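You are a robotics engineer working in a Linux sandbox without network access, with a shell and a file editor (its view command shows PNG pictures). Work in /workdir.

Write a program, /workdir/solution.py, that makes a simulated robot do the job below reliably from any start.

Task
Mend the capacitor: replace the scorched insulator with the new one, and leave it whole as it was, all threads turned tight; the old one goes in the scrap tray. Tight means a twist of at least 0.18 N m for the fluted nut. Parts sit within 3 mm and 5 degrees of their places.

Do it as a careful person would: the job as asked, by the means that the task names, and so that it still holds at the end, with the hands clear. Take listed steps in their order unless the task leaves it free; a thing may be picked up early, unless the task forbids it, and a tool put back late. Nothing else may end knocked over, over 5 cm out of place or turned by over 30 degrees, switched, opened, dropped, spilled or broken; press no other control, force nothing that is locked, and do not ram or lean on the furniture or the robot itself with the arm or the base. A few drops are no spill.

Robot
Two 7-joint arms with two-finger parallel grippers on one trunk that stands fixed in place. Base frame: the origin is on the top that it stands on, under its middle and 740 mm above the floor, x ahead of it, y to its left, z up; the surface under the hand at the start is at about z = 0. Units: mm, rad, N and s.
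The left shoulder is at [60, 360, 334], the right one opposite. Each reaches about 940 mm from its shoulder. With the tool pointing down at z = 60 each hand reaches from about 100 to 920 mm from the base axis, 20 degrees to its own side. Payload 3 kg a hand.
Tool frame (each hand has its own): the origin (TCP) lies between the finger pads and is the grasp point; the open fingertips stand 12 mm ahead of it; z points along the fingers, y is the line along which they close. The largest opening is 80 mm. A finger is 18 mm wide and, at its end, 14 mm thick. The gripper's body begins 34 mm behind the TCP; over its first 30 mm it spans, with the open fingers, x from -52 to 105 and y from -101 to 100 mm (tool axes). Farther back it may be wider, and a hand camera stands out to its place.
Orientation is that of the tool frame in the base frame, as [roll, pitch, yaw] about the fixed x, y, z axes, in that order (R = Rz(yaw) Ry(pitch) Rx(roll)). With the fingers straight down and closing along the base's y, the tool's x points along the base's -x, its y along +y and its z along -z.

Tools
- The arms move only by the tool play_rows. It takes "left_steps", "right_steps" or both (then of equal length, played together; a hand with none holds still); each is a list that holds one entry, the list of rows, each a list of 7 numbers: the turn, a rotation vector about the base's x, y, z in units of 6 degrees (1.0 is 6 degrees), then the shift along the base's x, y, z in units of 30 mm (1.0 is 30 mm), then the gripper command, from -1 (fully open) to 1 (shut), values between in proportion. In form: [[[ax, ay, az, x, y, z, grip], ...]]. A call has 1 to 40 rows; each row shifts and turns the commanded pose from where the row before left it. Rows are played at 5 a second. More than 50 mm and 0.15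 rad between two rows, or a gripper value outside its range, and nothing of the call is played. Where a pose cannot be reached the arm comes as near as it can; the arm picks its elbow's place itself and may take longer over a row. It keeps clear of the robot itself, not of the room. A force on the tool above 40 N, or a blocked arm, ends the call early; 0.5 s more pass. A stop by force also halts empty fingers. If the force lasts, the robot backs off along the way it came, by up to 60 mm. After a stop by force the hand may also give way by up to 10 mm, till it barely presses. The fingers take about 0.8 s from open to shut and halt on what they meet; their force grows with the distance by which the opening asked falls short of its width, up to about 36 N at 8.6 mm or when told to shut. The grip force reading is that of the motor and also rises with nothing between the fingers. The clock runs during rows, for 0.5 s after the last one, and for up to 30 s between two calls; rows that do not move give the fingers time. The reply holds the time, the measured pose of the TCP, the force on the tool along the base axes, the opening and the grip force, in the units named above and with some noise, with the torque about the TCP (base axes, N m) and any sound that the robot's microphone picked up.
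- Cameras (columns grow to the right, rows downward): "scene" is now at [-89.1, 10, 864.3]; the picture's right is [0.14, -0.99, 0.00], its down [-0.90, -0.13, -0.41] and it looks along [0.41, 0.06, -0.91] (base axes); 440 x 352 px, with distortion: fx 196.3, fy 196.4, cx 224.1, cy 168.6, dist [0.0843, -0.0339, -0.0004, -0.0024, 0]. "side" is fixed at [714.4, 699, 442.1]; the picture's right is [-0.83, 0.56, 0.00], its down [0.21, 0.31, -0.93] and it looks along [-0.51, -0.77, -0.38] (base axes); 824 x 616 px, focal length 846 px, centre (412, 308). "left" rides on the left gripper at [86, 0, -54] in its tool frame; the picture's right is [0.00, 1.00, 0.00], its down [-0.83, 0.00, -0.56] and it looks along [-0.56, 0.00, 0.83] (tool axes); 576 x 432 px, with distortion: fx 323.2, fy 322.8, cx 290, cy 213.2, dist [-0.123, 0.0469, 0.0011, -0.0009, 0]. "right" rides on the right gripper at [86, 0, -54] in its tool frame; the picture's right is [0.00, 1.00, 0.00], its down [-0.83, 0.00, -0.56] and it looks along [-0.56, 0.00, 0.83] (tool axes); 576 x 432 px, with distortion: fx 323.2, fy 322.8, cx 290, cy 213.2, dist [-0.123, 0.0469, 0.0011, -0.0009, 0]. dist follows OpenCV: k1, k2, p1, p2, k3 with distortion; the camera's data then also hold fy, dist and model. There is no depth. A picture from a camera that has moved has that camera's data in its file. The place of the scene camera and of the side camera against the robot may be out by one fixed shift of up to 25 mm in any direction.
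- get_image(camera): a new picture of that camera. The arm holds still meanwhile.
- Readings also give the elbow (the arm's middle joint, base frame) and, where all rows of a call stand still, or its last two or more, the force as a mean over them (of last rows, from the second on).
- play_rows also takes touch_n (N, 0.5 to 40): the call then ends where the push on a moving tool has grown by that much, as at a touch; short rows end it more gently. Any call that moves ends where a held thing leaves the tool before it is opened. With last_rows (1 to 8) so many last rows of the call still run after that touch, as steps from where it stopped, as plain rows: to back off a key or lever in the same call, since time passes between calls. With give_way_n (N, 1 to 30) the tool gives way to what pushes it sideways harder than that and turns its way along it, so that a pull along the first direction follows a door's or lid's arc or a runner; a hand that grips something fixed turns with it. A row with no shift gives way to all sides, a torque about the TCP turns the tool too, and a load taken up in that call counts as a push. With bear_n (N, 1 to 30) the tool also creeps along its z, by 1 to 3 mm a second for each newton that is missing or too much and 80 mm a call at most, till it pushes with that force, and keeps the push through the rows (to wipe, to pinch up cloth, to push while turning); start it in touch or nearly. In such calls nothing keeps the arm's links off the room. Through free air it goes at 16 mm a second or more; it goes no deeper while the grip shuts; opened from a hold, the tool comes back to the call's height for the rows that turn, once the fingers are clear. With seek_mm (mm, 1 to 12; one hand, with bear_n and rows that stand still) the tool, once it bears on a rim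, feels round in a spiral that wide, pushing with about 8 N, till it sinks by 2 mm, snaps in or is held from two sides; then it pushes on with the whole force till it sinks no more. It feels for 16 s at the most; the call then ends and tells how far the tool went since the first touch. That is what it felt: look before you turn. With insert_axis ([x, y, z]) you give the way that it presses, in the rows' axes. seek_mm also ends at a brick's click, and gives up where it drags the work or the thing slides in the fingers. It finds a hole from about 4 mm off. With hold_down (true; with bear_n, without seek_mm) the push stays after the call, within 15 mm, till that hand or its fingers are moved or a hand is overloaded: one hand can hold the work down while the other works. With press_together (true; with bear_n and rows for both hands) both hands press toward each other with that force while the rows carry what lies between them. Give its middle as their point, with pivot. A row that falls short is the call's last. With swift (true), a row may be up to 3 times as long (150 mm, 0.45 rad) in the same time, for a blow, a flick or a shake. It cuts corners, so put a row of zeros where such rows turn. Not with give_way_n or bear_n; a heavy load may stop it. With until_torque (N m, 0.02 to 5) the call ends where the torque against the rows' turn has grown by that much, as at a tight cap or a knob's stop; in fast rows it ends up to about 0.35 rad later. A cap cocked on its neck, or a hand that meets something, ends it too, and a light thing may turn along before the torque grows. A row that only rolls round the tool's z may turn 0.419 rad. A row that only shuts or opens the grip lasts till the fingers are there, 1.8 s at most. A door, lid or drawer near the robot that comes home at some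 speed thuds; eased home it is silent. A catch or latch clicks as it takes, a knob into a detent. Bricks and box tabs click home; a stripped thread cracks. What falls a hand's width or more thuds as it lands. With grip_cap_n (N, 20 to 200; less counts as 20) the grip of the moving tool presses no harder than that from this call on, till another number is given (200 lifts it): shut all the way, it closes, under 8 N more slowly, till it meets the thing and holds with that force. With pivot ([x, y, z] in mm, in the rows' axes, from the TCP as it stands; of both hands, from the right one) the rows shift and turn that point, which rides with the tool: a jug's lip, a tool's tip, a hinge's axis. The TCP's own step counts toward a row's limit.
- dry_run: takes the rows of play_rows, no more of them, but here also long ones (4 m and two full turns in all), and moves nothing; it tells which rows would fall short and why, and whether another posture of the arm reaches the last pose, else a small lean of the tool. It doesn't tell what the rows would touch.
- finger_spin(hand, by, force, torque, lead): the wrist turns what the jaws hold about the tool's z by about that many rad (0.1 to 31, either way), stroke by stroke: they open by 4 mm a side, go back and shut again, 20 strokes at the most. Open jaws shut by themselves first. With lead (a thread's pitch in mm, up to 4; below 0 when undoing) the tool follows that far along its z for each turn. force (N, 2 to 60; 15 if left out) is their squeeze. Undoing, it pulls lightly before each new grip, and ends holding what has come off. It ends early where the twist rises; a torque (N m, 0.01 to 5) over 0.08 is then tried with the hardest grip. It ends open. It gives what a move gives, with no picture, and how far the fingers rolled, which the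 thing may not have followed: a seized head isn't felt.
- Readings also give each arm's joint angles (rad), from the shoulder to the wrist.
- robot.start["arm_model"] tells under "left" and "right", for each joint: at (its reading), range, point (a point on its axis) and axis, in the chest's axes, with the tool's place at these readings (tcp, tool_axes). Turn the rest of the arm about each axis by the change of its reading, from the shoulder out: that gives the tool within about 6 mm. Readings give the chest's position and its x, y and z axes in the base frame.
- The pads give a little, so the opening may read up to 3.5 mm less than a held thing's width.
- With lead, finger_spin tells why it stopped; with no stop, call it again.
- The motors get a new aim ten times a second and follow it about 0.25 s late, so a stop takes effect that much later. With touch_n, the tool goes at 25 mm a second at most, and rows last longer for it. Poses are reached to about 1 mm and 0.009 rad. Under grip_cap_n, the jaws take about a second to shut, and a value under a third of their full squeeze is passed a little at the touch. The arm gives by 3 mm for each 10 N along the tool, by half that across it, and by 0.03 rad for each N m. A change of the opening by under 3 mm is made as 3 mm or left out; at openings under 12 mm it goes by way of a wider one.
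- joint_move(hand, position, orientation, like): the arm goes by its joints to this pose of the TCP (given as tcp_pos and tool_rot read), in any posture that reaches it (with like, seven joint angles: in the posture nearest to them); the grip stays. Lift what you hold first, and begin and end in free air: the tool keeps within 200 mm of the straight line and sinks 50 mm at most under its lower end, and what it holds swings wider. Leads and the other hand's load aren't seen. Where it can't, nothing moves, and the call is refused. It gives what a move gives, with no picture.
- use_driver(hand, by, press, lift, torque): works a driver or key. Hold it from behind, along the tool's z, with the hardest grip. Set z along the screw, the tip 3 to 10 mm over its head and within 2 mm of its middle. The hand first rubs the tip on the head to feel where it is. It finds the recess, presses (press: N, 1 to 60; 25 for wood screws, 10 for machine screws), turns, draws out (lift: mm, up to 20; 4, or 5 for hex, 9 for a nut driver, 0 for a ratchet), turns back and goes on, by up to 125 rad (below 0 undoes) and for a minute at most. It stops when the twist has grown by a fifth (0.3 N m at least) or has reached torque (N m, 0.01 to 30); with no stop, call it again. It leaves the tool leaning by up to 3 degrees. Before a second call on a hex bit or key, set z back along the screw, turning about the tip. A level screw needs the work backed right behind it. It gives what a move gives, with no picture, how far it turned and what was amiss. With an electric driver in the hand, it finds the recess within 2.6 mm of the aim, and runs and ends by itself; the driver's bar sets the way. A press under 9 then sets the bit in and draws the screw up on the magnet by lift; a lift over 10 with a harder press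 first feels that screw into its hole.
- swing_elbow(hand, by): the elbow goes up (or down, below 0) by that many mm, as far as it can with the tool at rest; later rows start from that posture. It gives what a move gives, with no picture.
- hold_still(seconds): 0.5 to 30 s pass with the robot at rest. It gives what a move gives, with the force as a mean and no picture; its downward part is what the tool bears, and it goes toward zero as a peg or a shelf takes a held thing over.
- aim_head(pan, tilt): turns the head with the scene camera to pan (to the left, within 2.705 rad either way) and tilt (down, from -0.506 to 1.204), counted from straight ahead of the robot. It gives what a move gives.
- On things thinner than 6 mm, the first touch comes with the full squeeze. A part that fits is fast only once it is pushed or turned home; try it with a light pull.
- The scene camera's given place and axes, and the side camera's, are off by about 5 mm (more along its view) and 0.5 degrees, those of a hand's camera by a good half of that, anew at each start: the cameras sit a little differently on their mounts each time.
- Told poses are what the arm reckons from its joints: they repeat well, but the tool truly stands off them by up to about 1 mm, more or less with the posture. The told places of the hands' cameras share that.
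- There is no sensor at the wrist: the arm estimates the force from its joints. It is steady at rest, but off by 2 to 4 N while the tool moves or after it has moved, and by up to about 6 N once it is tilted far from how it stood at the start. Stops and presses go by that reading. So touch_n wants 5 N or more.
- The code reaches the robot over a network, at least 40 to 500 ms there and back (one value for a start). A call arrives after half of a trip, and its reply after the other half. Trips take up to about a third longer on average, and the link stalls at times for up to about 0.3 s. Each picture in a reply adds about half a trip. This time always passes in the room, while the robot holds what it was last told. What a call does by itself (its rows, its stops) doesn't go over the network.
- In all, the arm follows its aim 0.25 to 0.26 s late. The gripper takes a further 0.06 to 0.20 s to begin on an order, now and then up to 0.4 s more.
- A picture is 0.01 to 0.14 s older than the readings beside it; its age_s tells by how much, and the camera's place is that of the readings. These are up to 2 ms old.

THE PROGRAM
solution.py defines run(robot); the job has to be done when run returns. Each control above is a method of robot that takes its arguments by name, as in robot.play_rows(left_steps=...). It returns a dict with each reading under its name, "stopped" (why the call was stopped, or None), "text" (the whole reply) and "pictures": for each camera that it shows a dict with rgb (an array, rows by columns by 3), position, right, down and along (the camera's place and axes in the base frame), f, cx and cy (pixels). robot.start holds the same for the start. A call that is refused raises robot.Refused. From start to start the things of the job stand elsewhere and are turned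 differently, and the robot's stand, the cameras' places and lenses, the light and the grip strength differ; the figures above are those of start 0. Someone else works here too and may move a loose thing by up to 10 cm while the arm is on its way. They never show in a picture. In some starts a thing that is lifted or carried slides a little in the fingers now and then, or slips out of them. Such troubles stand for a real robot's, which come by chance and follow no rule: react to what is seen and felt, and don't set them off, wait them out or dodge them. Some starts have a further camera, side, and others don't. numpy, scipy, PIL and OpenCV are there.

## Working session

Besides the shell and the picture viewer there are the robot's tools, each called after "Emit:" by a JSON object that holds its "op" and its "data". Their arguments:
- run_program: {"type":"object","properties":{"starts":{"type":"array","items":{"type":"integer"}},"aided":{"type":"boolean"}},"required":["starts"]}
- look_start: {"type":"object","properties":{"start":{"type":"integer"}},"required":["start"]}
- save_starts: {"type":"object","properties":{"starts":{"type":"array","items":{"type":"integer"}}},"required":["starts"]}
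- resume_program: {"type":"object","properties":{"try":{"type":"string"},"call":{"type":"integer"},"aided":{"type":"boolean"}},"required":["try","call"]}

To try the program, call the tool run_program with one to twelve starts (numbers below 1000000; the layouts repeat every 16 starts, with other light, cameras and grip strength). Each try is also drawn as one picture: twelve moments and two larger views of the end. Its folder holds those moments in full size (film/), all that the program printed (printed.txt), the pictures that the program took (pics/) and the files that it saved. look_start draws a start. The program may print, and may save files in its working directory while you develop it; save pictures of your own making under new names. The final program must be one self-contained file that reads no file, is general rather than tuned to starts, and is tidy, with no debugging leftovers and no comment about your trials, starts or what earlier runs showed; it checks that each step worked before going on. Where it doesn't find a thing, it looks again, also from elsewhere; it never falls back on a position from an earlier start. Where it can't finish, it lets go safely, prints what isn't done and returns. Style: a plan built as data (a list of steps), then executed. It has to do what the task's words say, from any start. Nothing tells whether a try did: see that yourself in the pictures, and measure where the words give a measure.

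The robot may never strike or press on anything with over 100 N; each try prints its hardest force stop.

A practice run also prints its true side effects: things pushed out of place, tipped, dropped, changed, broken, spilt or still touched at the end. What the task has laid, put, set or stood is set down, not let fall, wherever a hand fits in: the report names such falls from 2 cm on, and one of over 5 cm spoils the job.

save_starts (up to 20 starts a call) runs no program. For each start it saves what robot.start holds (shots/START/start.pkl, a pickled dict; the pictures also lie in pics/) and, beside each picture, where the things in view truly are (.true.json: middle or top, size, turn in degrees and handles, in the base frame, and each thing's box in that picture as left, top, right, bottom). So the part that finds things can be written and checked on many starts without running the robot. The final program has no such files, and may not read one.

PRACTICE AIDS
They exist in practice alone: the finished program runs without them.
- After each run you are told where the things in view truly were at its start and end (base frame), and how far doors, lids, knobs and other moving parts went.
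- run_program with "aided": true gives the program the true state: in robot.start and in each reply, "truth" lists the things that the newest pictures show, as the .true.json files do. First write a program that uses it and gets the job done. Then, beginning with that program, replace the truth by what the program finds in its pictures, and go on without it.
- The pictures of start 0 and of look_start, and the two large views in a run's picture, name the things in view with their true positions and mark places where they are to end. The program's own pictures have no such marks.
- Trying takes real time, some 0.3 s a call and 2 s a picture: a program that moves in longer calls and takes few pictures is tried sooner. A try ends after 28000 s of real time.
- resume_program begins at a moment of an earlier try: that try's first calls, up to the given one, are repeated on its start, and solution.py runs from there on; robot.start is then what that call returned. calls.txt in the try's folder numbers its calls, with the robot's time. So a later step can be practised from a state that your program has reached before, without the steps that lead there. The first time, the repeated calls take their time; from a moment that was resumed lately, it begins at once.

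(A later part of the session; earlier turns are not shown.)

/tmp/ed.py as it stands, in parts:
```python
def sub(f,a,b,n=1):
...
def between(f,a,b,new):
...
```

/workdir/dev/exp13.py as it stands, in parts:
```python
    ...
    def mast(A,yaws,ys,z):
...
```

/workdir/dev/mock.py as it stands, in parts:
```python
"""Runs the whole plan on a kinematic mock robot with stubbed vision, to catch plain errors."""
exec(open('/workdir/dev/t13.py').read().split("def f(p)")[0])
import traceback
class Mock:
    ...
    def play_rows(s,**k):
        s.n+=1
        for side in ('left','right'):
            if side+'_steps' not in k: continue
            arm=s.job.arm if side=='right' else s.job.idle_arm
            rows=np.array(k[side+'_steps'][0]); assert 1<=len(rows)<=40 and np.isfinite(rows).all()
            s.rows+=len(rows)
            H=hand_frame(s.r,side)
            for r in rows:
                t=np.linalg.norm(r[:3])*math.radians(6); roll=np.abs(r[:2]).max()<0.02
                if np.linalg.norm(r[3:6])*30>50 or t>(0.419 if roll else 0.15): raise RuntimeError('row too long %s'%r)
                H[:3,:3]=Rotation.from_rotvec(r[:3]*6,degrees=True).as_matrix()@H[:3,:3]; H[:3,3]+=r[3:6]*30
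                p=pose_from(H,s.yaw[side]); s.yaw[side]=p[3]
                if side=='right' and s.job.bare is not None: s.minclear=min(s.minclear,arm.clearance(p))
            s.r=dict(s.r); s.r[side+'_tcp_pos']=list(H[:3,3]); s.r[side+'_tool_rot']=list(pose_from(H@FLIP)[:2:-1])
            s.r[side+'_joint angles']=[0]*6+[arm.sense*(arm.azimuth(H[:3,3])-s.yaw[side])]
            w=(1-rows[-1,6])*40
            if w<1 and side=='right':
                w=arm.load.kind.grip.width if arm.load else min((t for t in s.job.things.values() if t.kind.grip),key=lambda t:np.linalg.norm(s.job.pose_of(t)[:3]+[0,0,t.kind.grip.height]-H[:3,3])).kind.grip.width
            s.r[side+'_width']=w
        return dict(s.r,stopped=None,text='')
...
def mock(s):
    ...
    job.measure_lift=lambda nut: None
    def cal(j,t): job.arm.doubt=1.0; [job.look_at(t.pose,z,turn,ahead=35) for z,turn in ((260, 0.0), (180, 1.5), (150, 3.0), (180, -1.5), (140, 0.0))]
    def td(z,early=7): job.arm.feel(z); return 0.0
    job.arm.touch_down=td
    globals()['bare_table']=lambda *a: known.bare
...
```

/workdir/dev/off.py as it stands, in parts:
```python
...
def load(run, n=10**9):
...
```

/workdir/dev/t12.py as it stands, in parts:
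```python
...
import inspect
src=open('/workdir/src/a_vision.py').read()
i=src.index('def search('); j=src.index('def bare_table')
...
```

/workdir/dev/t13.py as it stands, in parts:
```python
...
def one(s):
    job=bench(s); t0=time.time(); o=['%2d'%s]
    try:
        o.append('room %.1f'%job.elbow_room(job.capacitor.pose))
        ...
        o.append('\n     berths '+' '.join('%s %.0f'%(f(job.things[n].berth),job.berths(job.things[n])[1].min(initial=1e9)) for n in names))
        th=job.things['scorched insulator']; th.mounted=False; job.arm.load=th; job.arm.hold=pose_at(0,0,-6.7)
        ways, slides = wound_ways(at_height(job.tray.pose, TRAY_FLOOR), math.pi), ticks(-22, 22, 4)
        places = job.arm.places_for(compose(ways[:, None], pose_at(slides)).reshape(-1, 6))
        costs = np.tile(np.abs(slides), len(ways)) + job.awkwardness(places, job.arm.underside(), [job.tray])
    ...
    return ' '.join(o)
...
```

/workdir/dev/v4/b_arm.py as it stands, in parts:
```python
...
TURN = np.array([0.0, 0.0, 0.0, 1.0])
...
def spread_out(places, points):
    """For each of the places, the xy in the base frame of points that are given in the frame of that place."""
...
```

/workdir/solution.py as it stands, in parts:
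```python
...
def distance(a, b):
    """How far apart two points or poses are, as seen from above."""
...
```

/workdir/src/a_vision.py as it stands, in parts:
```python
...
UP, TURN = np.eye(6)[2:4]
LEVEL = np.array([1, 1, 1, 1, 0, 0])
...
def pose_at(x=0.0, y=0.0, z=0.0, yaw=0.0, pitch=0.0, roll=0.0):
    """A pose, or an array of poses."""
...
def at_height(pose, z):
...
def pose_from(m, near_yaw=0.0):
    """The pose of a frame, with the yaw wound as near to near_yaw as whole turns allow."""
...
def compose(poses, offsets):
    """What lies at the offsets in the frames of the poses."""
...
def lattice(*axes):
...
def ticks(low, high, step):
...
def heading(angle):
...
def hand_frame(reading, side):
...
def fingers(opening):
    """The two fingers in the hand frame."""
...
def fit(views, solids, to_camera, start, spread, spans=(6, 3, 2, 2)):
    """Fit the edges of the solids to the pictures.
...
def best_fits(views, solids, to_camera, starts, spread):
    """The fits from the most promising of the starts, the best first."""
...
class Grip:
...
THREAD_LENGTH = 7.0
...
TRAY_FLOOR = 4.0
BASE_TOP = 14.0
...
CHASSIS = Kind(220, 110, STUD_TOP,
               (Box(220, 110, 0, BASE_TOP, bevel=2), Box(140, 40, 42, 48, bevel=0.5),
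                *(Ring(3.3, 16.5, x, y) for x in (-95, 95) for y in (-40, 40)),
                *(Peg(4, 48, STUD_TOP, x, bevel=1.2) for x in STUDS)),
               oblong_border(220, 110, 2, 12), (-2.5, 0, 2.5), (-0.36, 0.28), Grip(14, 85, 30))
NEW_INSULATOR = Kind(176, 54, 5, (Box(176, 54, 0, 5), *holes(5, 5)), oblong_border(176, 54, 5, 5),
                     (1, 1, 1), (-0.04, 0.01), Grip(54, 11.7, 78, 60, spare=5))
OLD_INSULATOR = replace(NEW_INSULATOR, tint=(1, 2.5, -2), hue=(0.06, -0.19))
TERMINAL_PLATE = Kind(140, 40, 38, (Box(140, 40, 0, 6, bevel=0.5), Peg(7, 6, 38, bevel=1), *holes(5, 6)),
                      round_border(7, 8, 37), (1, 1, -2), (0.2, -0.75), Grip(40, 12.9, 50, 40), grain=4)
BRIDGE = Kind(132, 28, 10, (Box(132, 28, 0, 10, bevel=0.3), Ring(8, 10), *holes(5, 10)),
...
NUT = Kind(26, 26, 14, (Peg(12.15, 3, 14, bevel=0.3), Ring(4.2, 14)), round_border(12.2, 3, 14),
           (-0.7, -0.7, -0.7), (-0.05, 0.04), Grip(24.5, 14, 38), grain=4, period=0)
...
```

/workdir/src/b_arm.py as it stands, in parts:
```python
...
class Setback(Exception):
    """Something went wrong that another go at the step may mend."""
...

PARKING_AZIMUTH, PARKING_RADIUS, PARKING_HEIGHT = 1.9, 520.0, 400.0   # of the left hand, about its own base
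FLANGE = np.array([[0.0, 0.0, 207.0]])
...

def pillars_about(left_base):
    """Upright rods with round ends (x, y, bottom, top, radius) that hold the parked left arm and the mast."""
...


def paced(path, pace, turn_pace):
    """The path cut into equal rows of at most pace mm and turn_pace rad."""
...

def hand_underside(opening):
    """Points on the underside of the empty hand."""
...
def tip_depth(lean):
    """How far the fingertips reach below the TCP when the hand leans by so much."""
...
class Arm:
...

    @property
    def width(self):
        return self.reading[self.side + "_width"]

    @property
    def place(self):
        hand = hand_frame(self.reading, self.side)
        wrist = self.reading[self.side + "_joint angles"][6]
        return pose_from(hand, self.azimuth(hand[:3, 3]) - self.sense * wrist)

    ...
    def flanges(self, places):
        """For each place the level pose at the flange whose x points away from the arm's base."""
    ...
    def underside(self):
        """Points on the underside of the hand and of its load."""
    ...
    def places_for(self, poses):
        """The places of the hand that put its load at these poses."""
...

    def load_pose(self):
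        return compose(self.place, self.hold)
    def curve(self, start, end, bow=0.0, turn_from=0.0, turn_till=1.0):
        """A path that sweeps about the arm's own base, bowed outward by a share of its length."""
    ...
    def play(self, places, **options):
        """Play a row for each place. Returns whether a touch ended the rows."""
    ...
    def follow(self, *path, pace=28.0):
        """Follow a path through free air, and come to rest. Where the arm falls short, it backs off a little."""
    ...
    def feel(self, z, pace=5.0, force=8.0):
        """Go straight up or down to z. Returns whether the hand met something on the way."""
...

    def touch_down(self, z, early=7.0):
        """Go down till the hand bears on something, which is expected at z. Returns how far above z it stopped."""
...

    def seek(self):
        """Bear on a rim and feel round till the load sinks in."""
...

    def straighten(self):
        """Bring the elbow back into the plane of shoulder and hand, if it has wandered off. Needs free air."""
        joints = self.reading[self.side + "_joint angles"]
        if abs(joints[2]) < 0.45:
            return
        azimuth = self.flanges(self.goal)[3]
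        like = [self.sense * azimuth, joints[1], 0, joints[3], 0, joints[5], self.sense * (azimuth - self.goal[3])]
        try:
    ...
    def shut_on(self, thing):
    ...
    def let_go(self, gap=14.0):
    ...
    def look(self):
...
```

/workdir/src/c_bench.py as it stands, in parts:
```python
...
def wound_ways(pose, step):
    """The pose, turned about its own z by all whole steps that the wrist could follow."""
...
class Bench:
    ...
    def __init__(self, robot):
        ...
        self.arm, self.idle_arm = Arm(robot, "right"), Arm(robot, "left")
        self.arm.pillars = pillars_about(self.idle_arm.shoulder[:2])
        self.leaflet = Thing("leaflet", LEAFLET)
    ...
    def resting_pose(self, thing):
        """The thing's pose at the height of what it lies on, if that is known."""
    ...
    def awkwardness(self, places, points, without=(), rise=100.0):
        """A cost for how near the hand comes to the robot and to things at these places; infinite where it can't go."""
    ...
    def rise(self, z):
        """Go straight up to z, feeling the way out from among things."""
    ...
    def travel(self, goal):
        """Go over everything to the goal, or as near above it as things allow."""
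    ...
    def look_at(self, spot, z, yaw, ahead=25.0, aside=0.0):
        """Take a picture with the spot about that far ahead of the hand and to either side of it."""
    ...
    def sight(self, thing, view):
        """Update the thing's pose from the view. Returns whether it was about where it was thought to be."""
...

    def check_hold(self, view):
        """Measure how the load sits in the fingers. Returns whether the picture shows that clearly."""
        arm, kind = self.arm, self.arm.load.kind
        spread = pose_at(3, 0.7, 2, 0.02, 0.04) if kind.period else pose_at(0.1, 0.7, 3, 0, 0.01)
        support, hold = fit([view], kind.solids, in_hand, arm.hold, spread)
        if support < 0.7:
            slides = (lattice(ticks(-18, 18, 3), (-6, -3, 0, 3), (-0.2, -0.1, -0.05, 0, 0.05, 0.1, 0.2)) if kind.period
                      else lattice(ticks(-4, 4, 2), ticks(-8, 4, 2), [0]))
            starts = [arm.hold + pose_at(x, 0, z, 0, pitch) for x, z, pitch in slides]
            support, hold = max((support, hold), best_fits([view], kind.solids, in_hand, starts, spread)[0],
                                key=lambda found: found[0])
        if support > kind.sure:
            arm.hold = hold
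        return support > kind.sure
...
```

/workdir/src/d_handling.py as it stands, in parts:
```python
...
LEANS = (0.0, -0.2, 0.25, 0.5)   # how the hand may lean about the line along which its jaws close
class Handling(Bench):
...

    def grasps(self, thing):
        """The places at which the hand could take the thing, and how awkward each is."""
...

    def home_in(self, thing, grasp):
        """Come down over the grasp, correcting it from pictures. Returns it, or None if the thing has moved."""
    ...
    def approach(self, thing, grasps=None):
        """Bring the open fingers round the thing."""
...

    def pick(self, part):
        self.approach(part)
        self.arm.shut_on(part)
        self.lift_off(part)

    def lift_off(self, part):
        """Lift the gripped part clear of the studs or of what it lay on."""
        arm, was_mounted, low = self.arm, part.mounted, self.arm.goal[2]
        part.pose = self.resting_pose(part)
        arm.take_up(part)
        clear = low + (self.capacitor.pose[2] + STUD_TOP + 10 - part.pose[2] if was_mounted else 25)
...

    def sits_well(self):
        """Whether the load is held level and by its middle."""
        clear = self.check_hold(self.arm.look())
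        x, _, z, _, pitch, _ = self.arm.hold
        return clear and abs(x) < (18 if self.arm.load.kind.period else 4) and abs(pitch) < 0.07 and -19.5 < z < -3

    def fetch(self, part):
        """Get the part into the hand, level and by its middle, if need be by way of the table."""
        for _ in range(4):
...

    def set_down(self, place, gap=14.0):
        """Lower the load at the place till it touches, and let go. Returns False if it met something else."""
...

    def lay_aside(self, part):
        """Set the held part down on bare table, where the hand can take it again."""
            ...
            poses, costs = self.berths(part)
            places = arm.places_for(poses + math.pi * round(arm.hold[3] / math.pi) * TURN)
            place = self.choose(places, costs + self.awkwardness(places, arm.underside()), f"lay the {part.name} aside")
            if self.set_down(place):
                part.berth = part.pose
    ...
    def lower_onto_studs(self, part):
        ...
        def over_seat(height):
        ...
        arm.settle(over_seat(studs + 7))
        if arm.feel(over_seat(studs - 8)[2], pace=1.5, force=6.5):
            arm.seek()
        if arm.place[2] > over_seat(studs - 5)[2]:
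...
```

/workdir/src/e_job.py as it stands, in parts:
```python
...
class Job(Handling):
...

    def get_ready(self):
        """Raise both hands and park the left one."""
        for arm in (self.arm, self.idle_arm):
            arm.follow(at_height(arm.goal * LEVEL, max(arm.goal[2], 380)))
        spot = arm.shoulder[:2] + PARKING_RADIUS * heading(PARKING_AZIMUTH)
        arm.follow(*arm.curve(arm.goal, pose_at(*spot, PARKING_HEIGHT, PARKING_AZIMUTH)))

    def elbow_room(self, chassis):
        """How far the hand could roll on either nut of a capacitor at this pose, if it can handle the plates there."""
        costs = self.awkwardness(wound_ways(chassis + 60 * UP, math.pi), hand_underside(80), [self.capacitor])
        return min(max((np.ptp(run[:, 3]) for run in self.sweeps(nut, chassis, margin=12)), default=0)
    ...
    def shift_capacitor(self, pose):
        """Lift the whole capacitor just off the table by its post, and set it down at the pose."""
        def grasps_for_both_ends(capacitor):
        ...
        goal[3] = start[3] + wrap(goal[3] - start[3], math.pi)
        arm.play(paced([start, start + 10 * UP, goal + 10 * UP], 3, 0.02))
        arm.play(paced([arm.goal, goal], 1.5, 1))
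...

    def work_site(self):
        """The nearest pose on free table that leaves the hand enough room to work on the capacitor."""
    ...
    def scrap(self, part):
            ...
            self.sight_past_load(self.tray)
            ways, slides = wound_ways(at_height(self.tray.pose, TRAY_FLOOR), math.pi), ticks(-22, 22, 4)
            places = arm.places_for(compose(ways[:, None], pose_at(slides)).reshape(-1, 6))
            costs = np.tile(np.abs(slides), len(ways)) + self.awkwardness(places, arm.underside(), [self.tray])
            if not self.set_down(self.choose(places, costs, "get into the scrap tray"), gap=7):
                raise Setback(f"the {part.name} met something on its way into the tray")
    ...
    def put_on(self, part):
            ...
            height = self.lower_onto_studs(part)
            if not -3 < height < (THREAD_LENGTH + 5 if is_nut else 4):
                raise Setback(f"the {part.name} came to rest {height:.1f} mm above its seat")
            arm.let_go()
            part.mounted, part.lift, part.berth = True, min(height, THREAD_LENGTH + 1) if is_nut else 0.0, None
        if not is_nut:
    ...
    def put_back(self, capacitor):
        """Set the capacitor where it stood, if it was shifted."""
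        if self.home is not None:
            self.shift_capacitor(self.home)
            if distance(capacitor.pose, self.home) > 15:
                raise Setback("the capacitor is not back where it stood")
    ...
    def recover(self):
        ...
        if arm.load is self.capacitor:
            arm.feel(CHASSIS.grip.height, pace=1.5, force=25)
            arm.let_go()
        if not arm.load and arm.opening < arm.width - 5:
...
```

```bash
cd /workdir; mkdir -p dev/v5 && cp src/*.py dev/v5/; cat > /tmp/p1.py <<'E'
exec(open('/workdir/dev/ed.py').read())
# 1 parking
sub('b_arm.py','= 1.9, 520.0, 400.0','= 2.3, 620.0, 400.0')
between('b_arm.py','def pillars_about(left_base):','def paced(','''def pillars_about(parked):
    """Upright rods with round ends (x, y, bottom, top, radius) that hold the parked arm and the mast."""
    base, hub = parked.shoulder[:2], 80 * heading(parked.sense * parked.joints[0] + math.pi / 2)
    return np.array([(*base, 0, 146, 89), (*base, 0, 700, 68), (*base + hub, 330, 408, 59), (*base - hub, 330, 408, 59),
                     (0, 0, 0, 6, 76), (-60, 0, 0, 900, 45)])


''')
sub('b_arm.py','''    @property
    def place(self):
        hand = hand_frame(self.reading, self.side)
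        wrist = self.reading[self.side + "_joint angles"][6]
        return pose_from(hand, self.azimuth(hand[:3, 3]) - self.sense * wrist)
''','''    @property
    def joints(self):
        return self.reading[self.side + "_joint angles"]

    @property
    def place(self):
        hand = hand_frame(self.reading, self.side)
        return pose_from(hand, self.azimuth(hand[:3, 3]) - self.sense * self.joints[6])
''')
sub('b_arm.py','''    def straighten(self):
        """Bring the elbow back into the plane of shoulder and hand, if it has wandered off. Needs free air."""
        joints = self.reading[self.side + "_joint angles"]
        if abs(joints[2]) < 0.45:
            return
        azimuth = self.flanges(self.goal)[3]
''','''    def straighten(self, tolerance=0.45):
        """Bring the elbow back into the plane of shoulder and hand, if it has wandered off. Needs free air."""
        joints, azimuth = self.joints, self.flanges(self.goal)[3]
        if abs(joints[2]) < tolerance:
            return
''')
sub('c_bench.py','self.arm.pillars = pillars_about(self.idle_arm.shoulder[:2])','self.arm.pillars = pillars_about(self.idle_arm)')
between('e_job.py','    def get_ready(self):','    def elbow_room','''    def get_ready(self):
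        """Raise both hands and park the left one, with its shoulder turned away from the work."""
        for arm in (self.arm, self.idle_arm):
            arm.follow(at_height(arm.goal * LEVEL, max(arm.goal[2], 380)))
        spot = arm.shoulder[:2] + PARKING_RADIUS * heading(PARKING_AZIMUTH)
        arm.follow(*arm.curve(arm.goal, pose_at(*spot, PARKING_HEIGHT, PARKING_AZIMUTH)))
        arm.straighten(tolerance=0.15)
        self.arm.pillars = pillars_about(arm)

''')
# 2 grips
sub('a_vision.py','Grip(40, 12.9, 50, 40), grain=4)','Grip(14, 20, 30), grain=4)')
sub('a_vision.py','spare=5)','spare=8)')
between('d_handling.py','    def grasps(self, thing):','    def home_in','''    def overhangs(self, thing):
        """Whether the fingers can reach down past the thing's underside."""
        return self.resting_pose(thing)[2] > BASE_TOP and not thing.fell

    def grasps(self, thing):
        """The places at which the hand could take the thing, and how awkward each is."""
        grip, pose = thing.kind.grip, self.resting_pose(thing)
        free = thing.seat and not thing.mounted
        slide, lean = lattice(ticks(-grip.play, grip.play, 5), LEANS if free else [0]).T
        height = grip.height - grip.spare * self.overhangs(thing) + tip_depth(lean) - tip_depth(0)
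        ways = wound_ways(pose, math.pi if grip.play else 0.05)
        places = compose(ways[:, None], pose_at(slide, 0, height, 0, lean)).reshape(-1, 6)
        costs = np.tile(3 * np.abs(slide) + 60 * (lean != 0) + 200 * np.abs(lean), len(ways))
        costs += 25 * np.abs(np.sin(places[:, 3] - pose[3])) * bool(thing.kind.period)
        own = (thing, self.capacitor) if thing.mounted else (thing,)
        return places, costs + self.awkwardness(places, hand_underside(grip.opening), own)

''')
between('d_handling.py','    def pick(self, part):','    def lift_off','''    def pick(self, part):
        arm = self.arm
        self.approach(part)
        if part.kind.grip.spare and not self.overhangs(part):
            arm.touch_down(arm.goal[2])
            arm.ease_off()
        arm.shut_on(part)
        self.lift_off(part)

''')
between('d_handling.py','    def sits_well(self):','    def fetch','''    def sits_well(self):
        """Whether the load is held level, by its middle and deep enough."""
        kind, clear = self.arm.load.kind, self.check_hold(self.arm.look())
        x, _, z, _, pitch, roll = self.arm.hold
        return (clear and abs(x) < (18 if kind.grip.play else 4) and max(abs(pitch), abs(roll)) < 0.07
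                and max(2 - kind.height, -24) < z + tip_depth(0) < 14)

''')
between('c_bench.py','    def check_hold(self, view):','        if support > kind.sure:\n            arm.hold','''    def check_hold(self, view):
        """Measure how the load sits in the fingers. Returns whether the picture shows that clearly."""
        arm, kind = self.arm, self.arm.load.kind
        spread = pose_at(3, 0.7, 2, 0.02, 0.04, 0.01) if kind.period else pose_at(0.1, 0.7, 3, 0, 0.01)
        support, hold = fit([view], kind.solids, in_hand, arm.hold, spread)
        if support < 0.7:
            xs, zs = ticks(-18, 18, 3) if kind.grip.play else (-3, 0, 3), ticks(-15, 9, 3)
            slides = lattice(xs, zs, (-0.2, -0.1, -0.05, 0, 0.05, 0.1, 0.2) if kind.period else [0])
            starts = [arm.hold + pose_at(x, 0, z, 0, pitch) for x, z, pitch in slides]
            support, hold = max((support, hold), best_fits([view], kind.solids, in_hand, starts, spread)[0],
                                key=lambda found: found[0])
''')
# 3, 5 touching
between('b_arm.py','    def touch_down(self, z, early=7.0):','    def seek(self):','''    def bear_down(self, z, sure=-math.inf):
        """Go down to z at most. Returns whether the hand met something: below sure, or twice at one height."""
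        for _ in range(5):
            before = self.place[2]
            if not self.feel(z, pace=1.5, force=6.5):
                return False
            if self.place[2] < sure or self.place[2] > before - 0.7:
                break
        return True

    def touch_down(self, z):
        """Go down till the hand bears on something, which is expected at z. Returns how far above z it stopped."""
        if self.goal[2] > z + 9:
            self.feel(z + 7)
        self.bear_down(z - 9, sure=z + 1.2)
        return self.place[2] - z

    def ease_off(self):
        """Stop pushing on what the hand touches, and rise just clear of it."""
        self.trim = np.zeros(6)
        self.play([pose_at(*self.place[:3], *self.goal[3:]) + 0.8 * UP] * 2)

''')
sub('d_handling.py','if arm.feel(over_seat(studs - 8)[2], pace=1.5, force=6.5):\n            arm.seek()','if arm.bear_down(over_seat(studs - 8)[2]) and arm.place[2] > over_seat(studs - 5)[2]:\n            arm.seek()')
sub('e_job.py','if not -3 < height <','if not -10 < height <')
sub('e_job.py','min(height, THREAD_LENGTH + 1) if is_nut else 0.0, None','(THREAD_LENGTH + 1) * is_nut, None')
# 4 setting down
sub('b_arm.py','''    def load_pose(self):''','''    def places_on(self, poses):
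        """Like places_for, but so high that the fingertips stay above what the load is to lie on."""
        places = self.places_for(poses)
        places[..., 2] = np.maximum(places[..., 2], poses[..., 2] + tip_depth(places[..., 4]))
        return places

    def load_pose(self):''')
between('d_handling.py','    def set_down(self, place, gap=14.0):','    def lay_aside','''    def set_down(self, place, level, gap=14.0):
        """Lower the load at the place onto the level, and let go. Returns False if it met something else."""
        arm, part = self.arm, self.arm.load
        self.travel(place + 30 * UP)
        if not -8 < arm.touch_down(place[2]) < 5 + 10 * (part.kind is not NUT):
            return False
        arm.ease_off()
        arm.let_go(gap)
        part.pose[2] = level
        self.rise(arm.goal[2] + 40)
        return True

''')
sub('d_handling.py','places = arm.places_for(poses + math.pi','places = arm.places_on(poses + math.pi')
sub('d_handling.py','if self.set_down(place):','if self.set_down(place, 0.0):')
sub('e_job.py','places = arm.places_for(compose(ways[:, None]','places = arm.places_on(compose(ways[:, None]')
sub('e_job.py','"get into the scrap tray"), gap=7):','"get into the scrap tray"), TRAY_FLOOR, gap=7):')
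# 6 shifting
sub('e_job.py','"""Lift the whole capacitor just off the table by its post, and set it down at the pose."""','"""Slide the whole capacitor to the pose by its post, taking some of its weight."""')
between('e_job.py','        arm.play(paced([start, start + 10 * UP','    def work_site','''        arm.play(paced([start, start + 4 * UP, goal + 4 * UP], 3, 0.02))
        arm.ease_off()
        arm.let_go()
        if not self.sight(capacitor, self.look_at(capacitor.pose, 170, arm.goal[3], ahead=35)):
            raise Setback("the capacitor is not where it was let go")

''')
sub('e_job.py','''            arm.feel(CHASSIS.grip.height, pace=1.5, force=25)
''','''            arm.ease_off()
''')
# offline helpers
sub('dev/t13.py','    job.arm.doubt=1.0\n','''    job.arm.doubt=1.0
    job.idle_arm.reading=dict(job.idle_arm.reading,**{'left_joint angles':[job.idle_arm.sense*PARKING_AZIMUTH,0,0,0,0,0,0]}); job.arm.pillars=pillars_about(job.idle_arm)
''')
sub('dev/t13.py','job.arm.hold=pose_at(0,0,-6.7)','job.arm.hold=pose_at(0,0,-3.7)')
sub('dev/t13.py','job.arm.places_for(','job.arm.places_on(')
sub('dev/mock.py',"=[0]*6+[arm.sense","=[arm.sense*arm.azimuth(H[:3,3])]+[0]*5+[arm.sense")
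sub('dev/mock.py','def td(z,early=7)','def td(z)')
E
python3 /tmp/p1.py && python3 build.py && python3 dev/t13.py | cut -c1-220
```

```text
1774 lines
 0 room 5.1 shift [0. 0.] -> 5.1 (0s) (1s) ins 0 [202 -71 1.75] mounted 0 0 0 0 0 
     berths [164 76 3.30] 40 [140 172 2.60] 57 None 72 [260 16 0.30] 44 [356 268 3.49] 57 tray 2
 1 room 5.2 shift [0. 0.] -> 5.2 (0s) (1s) ins 6 [238 -96 1.20] mounted 0 0 0 0 0 
     berths [308 64 3.40] 26 [332 268 3.52] 32 None 87 [332 160 3.44] 26 [188 4 2.80] 28 tray 2
 2 room 5.2 shift [0. 0.] -> 5.2 (0s) (1s) ins 101 [127 -63 1.83] mounted 0 0 0 0 0 
     berths [344 280 2.33] 26 [200 28 2.80] 30 [440 -188 1.60] 61 [152 100 1.37] 45 [92 172 2.30] 60 tray 2
 3 room 2.0 shift [36.  0.] -> 5.2 (1s) capgrasp 0 (1s) ins 16 [191 -78 1.95] mounted 0 0 0 0 0 
     berths [488 -116 1.70] 57 [56 160 1.97] 59 None 79 [260 -20 2.61] 48 [584 -92 1.65] 66 tray 2
 4 room 5.2 shift [0. 0.] -> 5.2 (0s) (1s) ins 0 [243 -62 1.26] mounted 0 0 0 0 0 
     berths [140 148 1.81] 38 [176 28 0.89] 61 None 66 [356 28 1.70] 38 [320 -56 2.83] 54 tray 2
 5 room 5.1 shift [0. 0.] -> 5.1 (0s) (1s) ins 0 [249 -94 1.35] mounted 0 0 0 0 0 
     berths [356 -116 1.47] 44 [440 -308 2.49] 78 None 173 [164 -44 2.04] 53 [56 136 0.40] 57 tray 2
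 6 room 0.0 shift [ 48. -36.] -> 4.9 (3s) capgrasp 0 (1s) ins 0 [251 -47 1.54] mounted 0 0 0 0 0 
     berths [128 148 1.83] 44 [572 -8 1.78] 56 None 76 [188 52 2.84] 41 [332 -68 3.18] 46 tray 2
 7 room 1.7 shift [ 12. -24.] -> 5.2 (1s) capgrasp 0 (1s) ins 0 [344 -193 2.06] mounted 0 0 0 0 0 
     berths [320 256 2.74] 36 [224 -68 1.06] 57 None 74 [260 196 3.19] 59 [332 328 1.59] 63 tray 2
 8 room 5.2 shift [0. 0.] -> 5.2 (0s) (1s) ins 175 [108 -139 1.19 lean 0.50] mounted 0 0 0 0 0 
     berths [128 160 1.83] 44 [332 268 1.95] 54 [572 -224 1.83] 64 [200 -8 0.80] 34 [284 -80 1.68] 38 tray 2
 9 room 2.0 shift [  0. -24.] -> 5.1 (1s) capgrasp 0 (1s) ins 18 [251 -116 1.54] mounted 0 0 0 0 0 
     berths [284 136 1.93] 24 [296 268 2.78] 36 None 71 [320 16 1.75] 51 [260 64 3.49] 48 tray 2
10 room 1.5 shift [ 36. -12.] -> 5.0 (2s) capgrasp 0 (1s) ins 48 [126 -18 1.73] mounted 0 0 0 0 0 
     berths [248 -8 1.47] 33 [92 172 1.12] 57 [500 -164 1.60] 67 [356 220 3.06] 42 [188 40 3.23] 47 tray 82
11 room 0.0 shift [24.  0.] -> 4.6 (1s) capgrasp 16 (1s) ins 17 [154 -12 1.63] mounted 23 11 22 0 0 
     berths [368 160 1.04] 48 [68 160 1.95] 61 None 80 [236 100 1.60] 28 [356 256 2.69] 51 tray 2
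12 room 1.7 shift [ 24. -24.] -> 5.2 (1s) capgrasp 4 (1s) ins 50 [252 -29 1.67] mounted 0 0 0 0 0 
     berths [80 148 1.92] 53 [368 136 0.62] 55 [488 -272 1.38] 80 [176 -8 3.22] 49 [356 232 2.68] 54 tray 2
13 room 5.2 shift [0. 0.] -> 5.2 (0s) (1s) ins 0 [232 -81 1.55] mounted 0 0 0 0 0 
     berths [152 148 1.39] 31 [524 -152 1.21] 57 None 70 [332 -8 2.09] 41 [332 304 4.32] 44 tray 2
14 room 2.4 shift [12.  0.] -> 5.1 (1s) capgrasp 0 (1s) ins 0 [228 -48 1.64] mounted 0 0 0 0 0 
     berths [296 112 0.32] 32 [152 136 1.78] 49 None 75 [332 184 1.89] 43 [488 -116 0.52] 65 tray 2
15 room 0.0 shift [ 12. -48.] -> 5.2 (1s) capgrasp 40 (1s) ins 26 [175 -77 1.77] mounted 26 12 25 0 0 
     berths [284 88 3.46] 34 [284 304 2.42] 55 None 70 [284 208 3.55] 35 [236 -8 3.46] 38 tray 2
```

```bash
cd /workdir; cat > /tmp/p2.py <<'E'
exec(open('/workdir/dev/ed.py').read())
between('b_arm.py','    def places_on(self, poses):','    def load_pose','''    def lowered_to(self, level, places):
        """The places, each at the height at which the load, or else the fingertips, touch the level."""
        lowest = spread_out(places, self.underside())[..., 2].min(-1)
        return places + (level - lowest)[..., None] * UP

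''')
between('d_handling.py','    def set_down(self, place, level','        arm.ease_off()\n        arm.let_go(gap)','''    def set_down(self, place, level, gap=14.0):
        """Lower the load at the place onto the level, and let go. Returns False if it met something else."""
        arm, part = self.arm, self.arm.load
        self.travel(place + 30 * UP)
        self.check_hold(arm.look())
        if arm.touch_down(arm.lowered_to(level, place)[2]) > 5:
            return False
''')
sub('d_handling.py','places = arm.places_on(poses + math.pi * round(arm.hold[3] / math.pi) * TURN)','places = arm.lowered_to(0.0, arm.places_for(poses + math.pi * round(arm.hold[3] / math.pi) * TURN))')
sub('e_job.py','''            ways, slides = wound_ways(at_height(self.tray.pose, TRAY_FLOOR), math.pi), ticks(-22, 22, 4)
            places = arm.places_on(compose(ways[:, None], pose_at(slides)).reshape(-1, 6))
''','''            ways, slides = wound_ways(self.tray.pose, math.pi), ticks(-22, 22, 4)
            places = arm.lowered_to(TRAY_FLOOR, arm.places_for(compose(ways[:, None], pose_at(slides)).reshape(-1, 6)))
''')
sub('e_job.py','''        """Set the capacitor where it stood, if it was shifted."""
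        if self.home is not None:
''','''        """Slide the capacitor back to where it stood, if it was shifted by more than a little."""
        if self.home is not None and distance(capacitor.pose, self.home) > 25:
''')
sub('e_job.py','''            if distance(capacitor.pose, self.home) > 15:''','''            if distance(capacitor.pose, self.home) > 25:''')
sub('dev/t13.py','job.arm.places_on(compose(ways[:, None], pose_at(slides)).reshape(-1, 6))','job.arm.lowered_to(TRAY_FLOOR,job.arm.places_for(compose(ways[:, None], pose_at(slides)).reshape(-1, 6)))')
E
python3 /tmp/p2.py && python3 build.py && awk 'length>120' solution.py; time python3 dev/mock.py; python3 build.py dev
```

```text
1774 lines
0 ok calls 516 rows 2189 minclear 25 cpu 10
1 ok calls 516 rows 2188 minclear 21 cpu 10
2 ok calls 542 rows 2301 minclear 7 cpu 10
3 ok calls 553 rows 2364 minclear 14 cpu 11
4 ok calls 515 rows 2225 minclear 15 cpu 10
5 ok calls 514 rows 2265 minclear 9 cpu 9
6 ok calls 554 rows 2353 minclear 10 cpu 13
7 ok calls 553 rows 2326 minclear 13 cpu 11
8 ok calls 541 rows 2305 minclear 15 cpu 10
9 ok calls 535 rows 2236 minclear 13 cpu 11
10 ok calls 553 rows 2314 minclear 3 cpu 12
11 ok calls 534 rows 2287 minclear 9 cpu 11
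12 ok calls 554 rows 2324 minclear 8 cpu 12
13 ok calls 515 rows 2259 minclear 22 cpu 11
14 ok calls 535 rows 2258 minclear 12 cpu 11
15 ok calls 554 rows 2314 minclear 8 cpu 13
1940 lines
real	1m29.414s
user	2m54.737s
sys	0m0.970s
```

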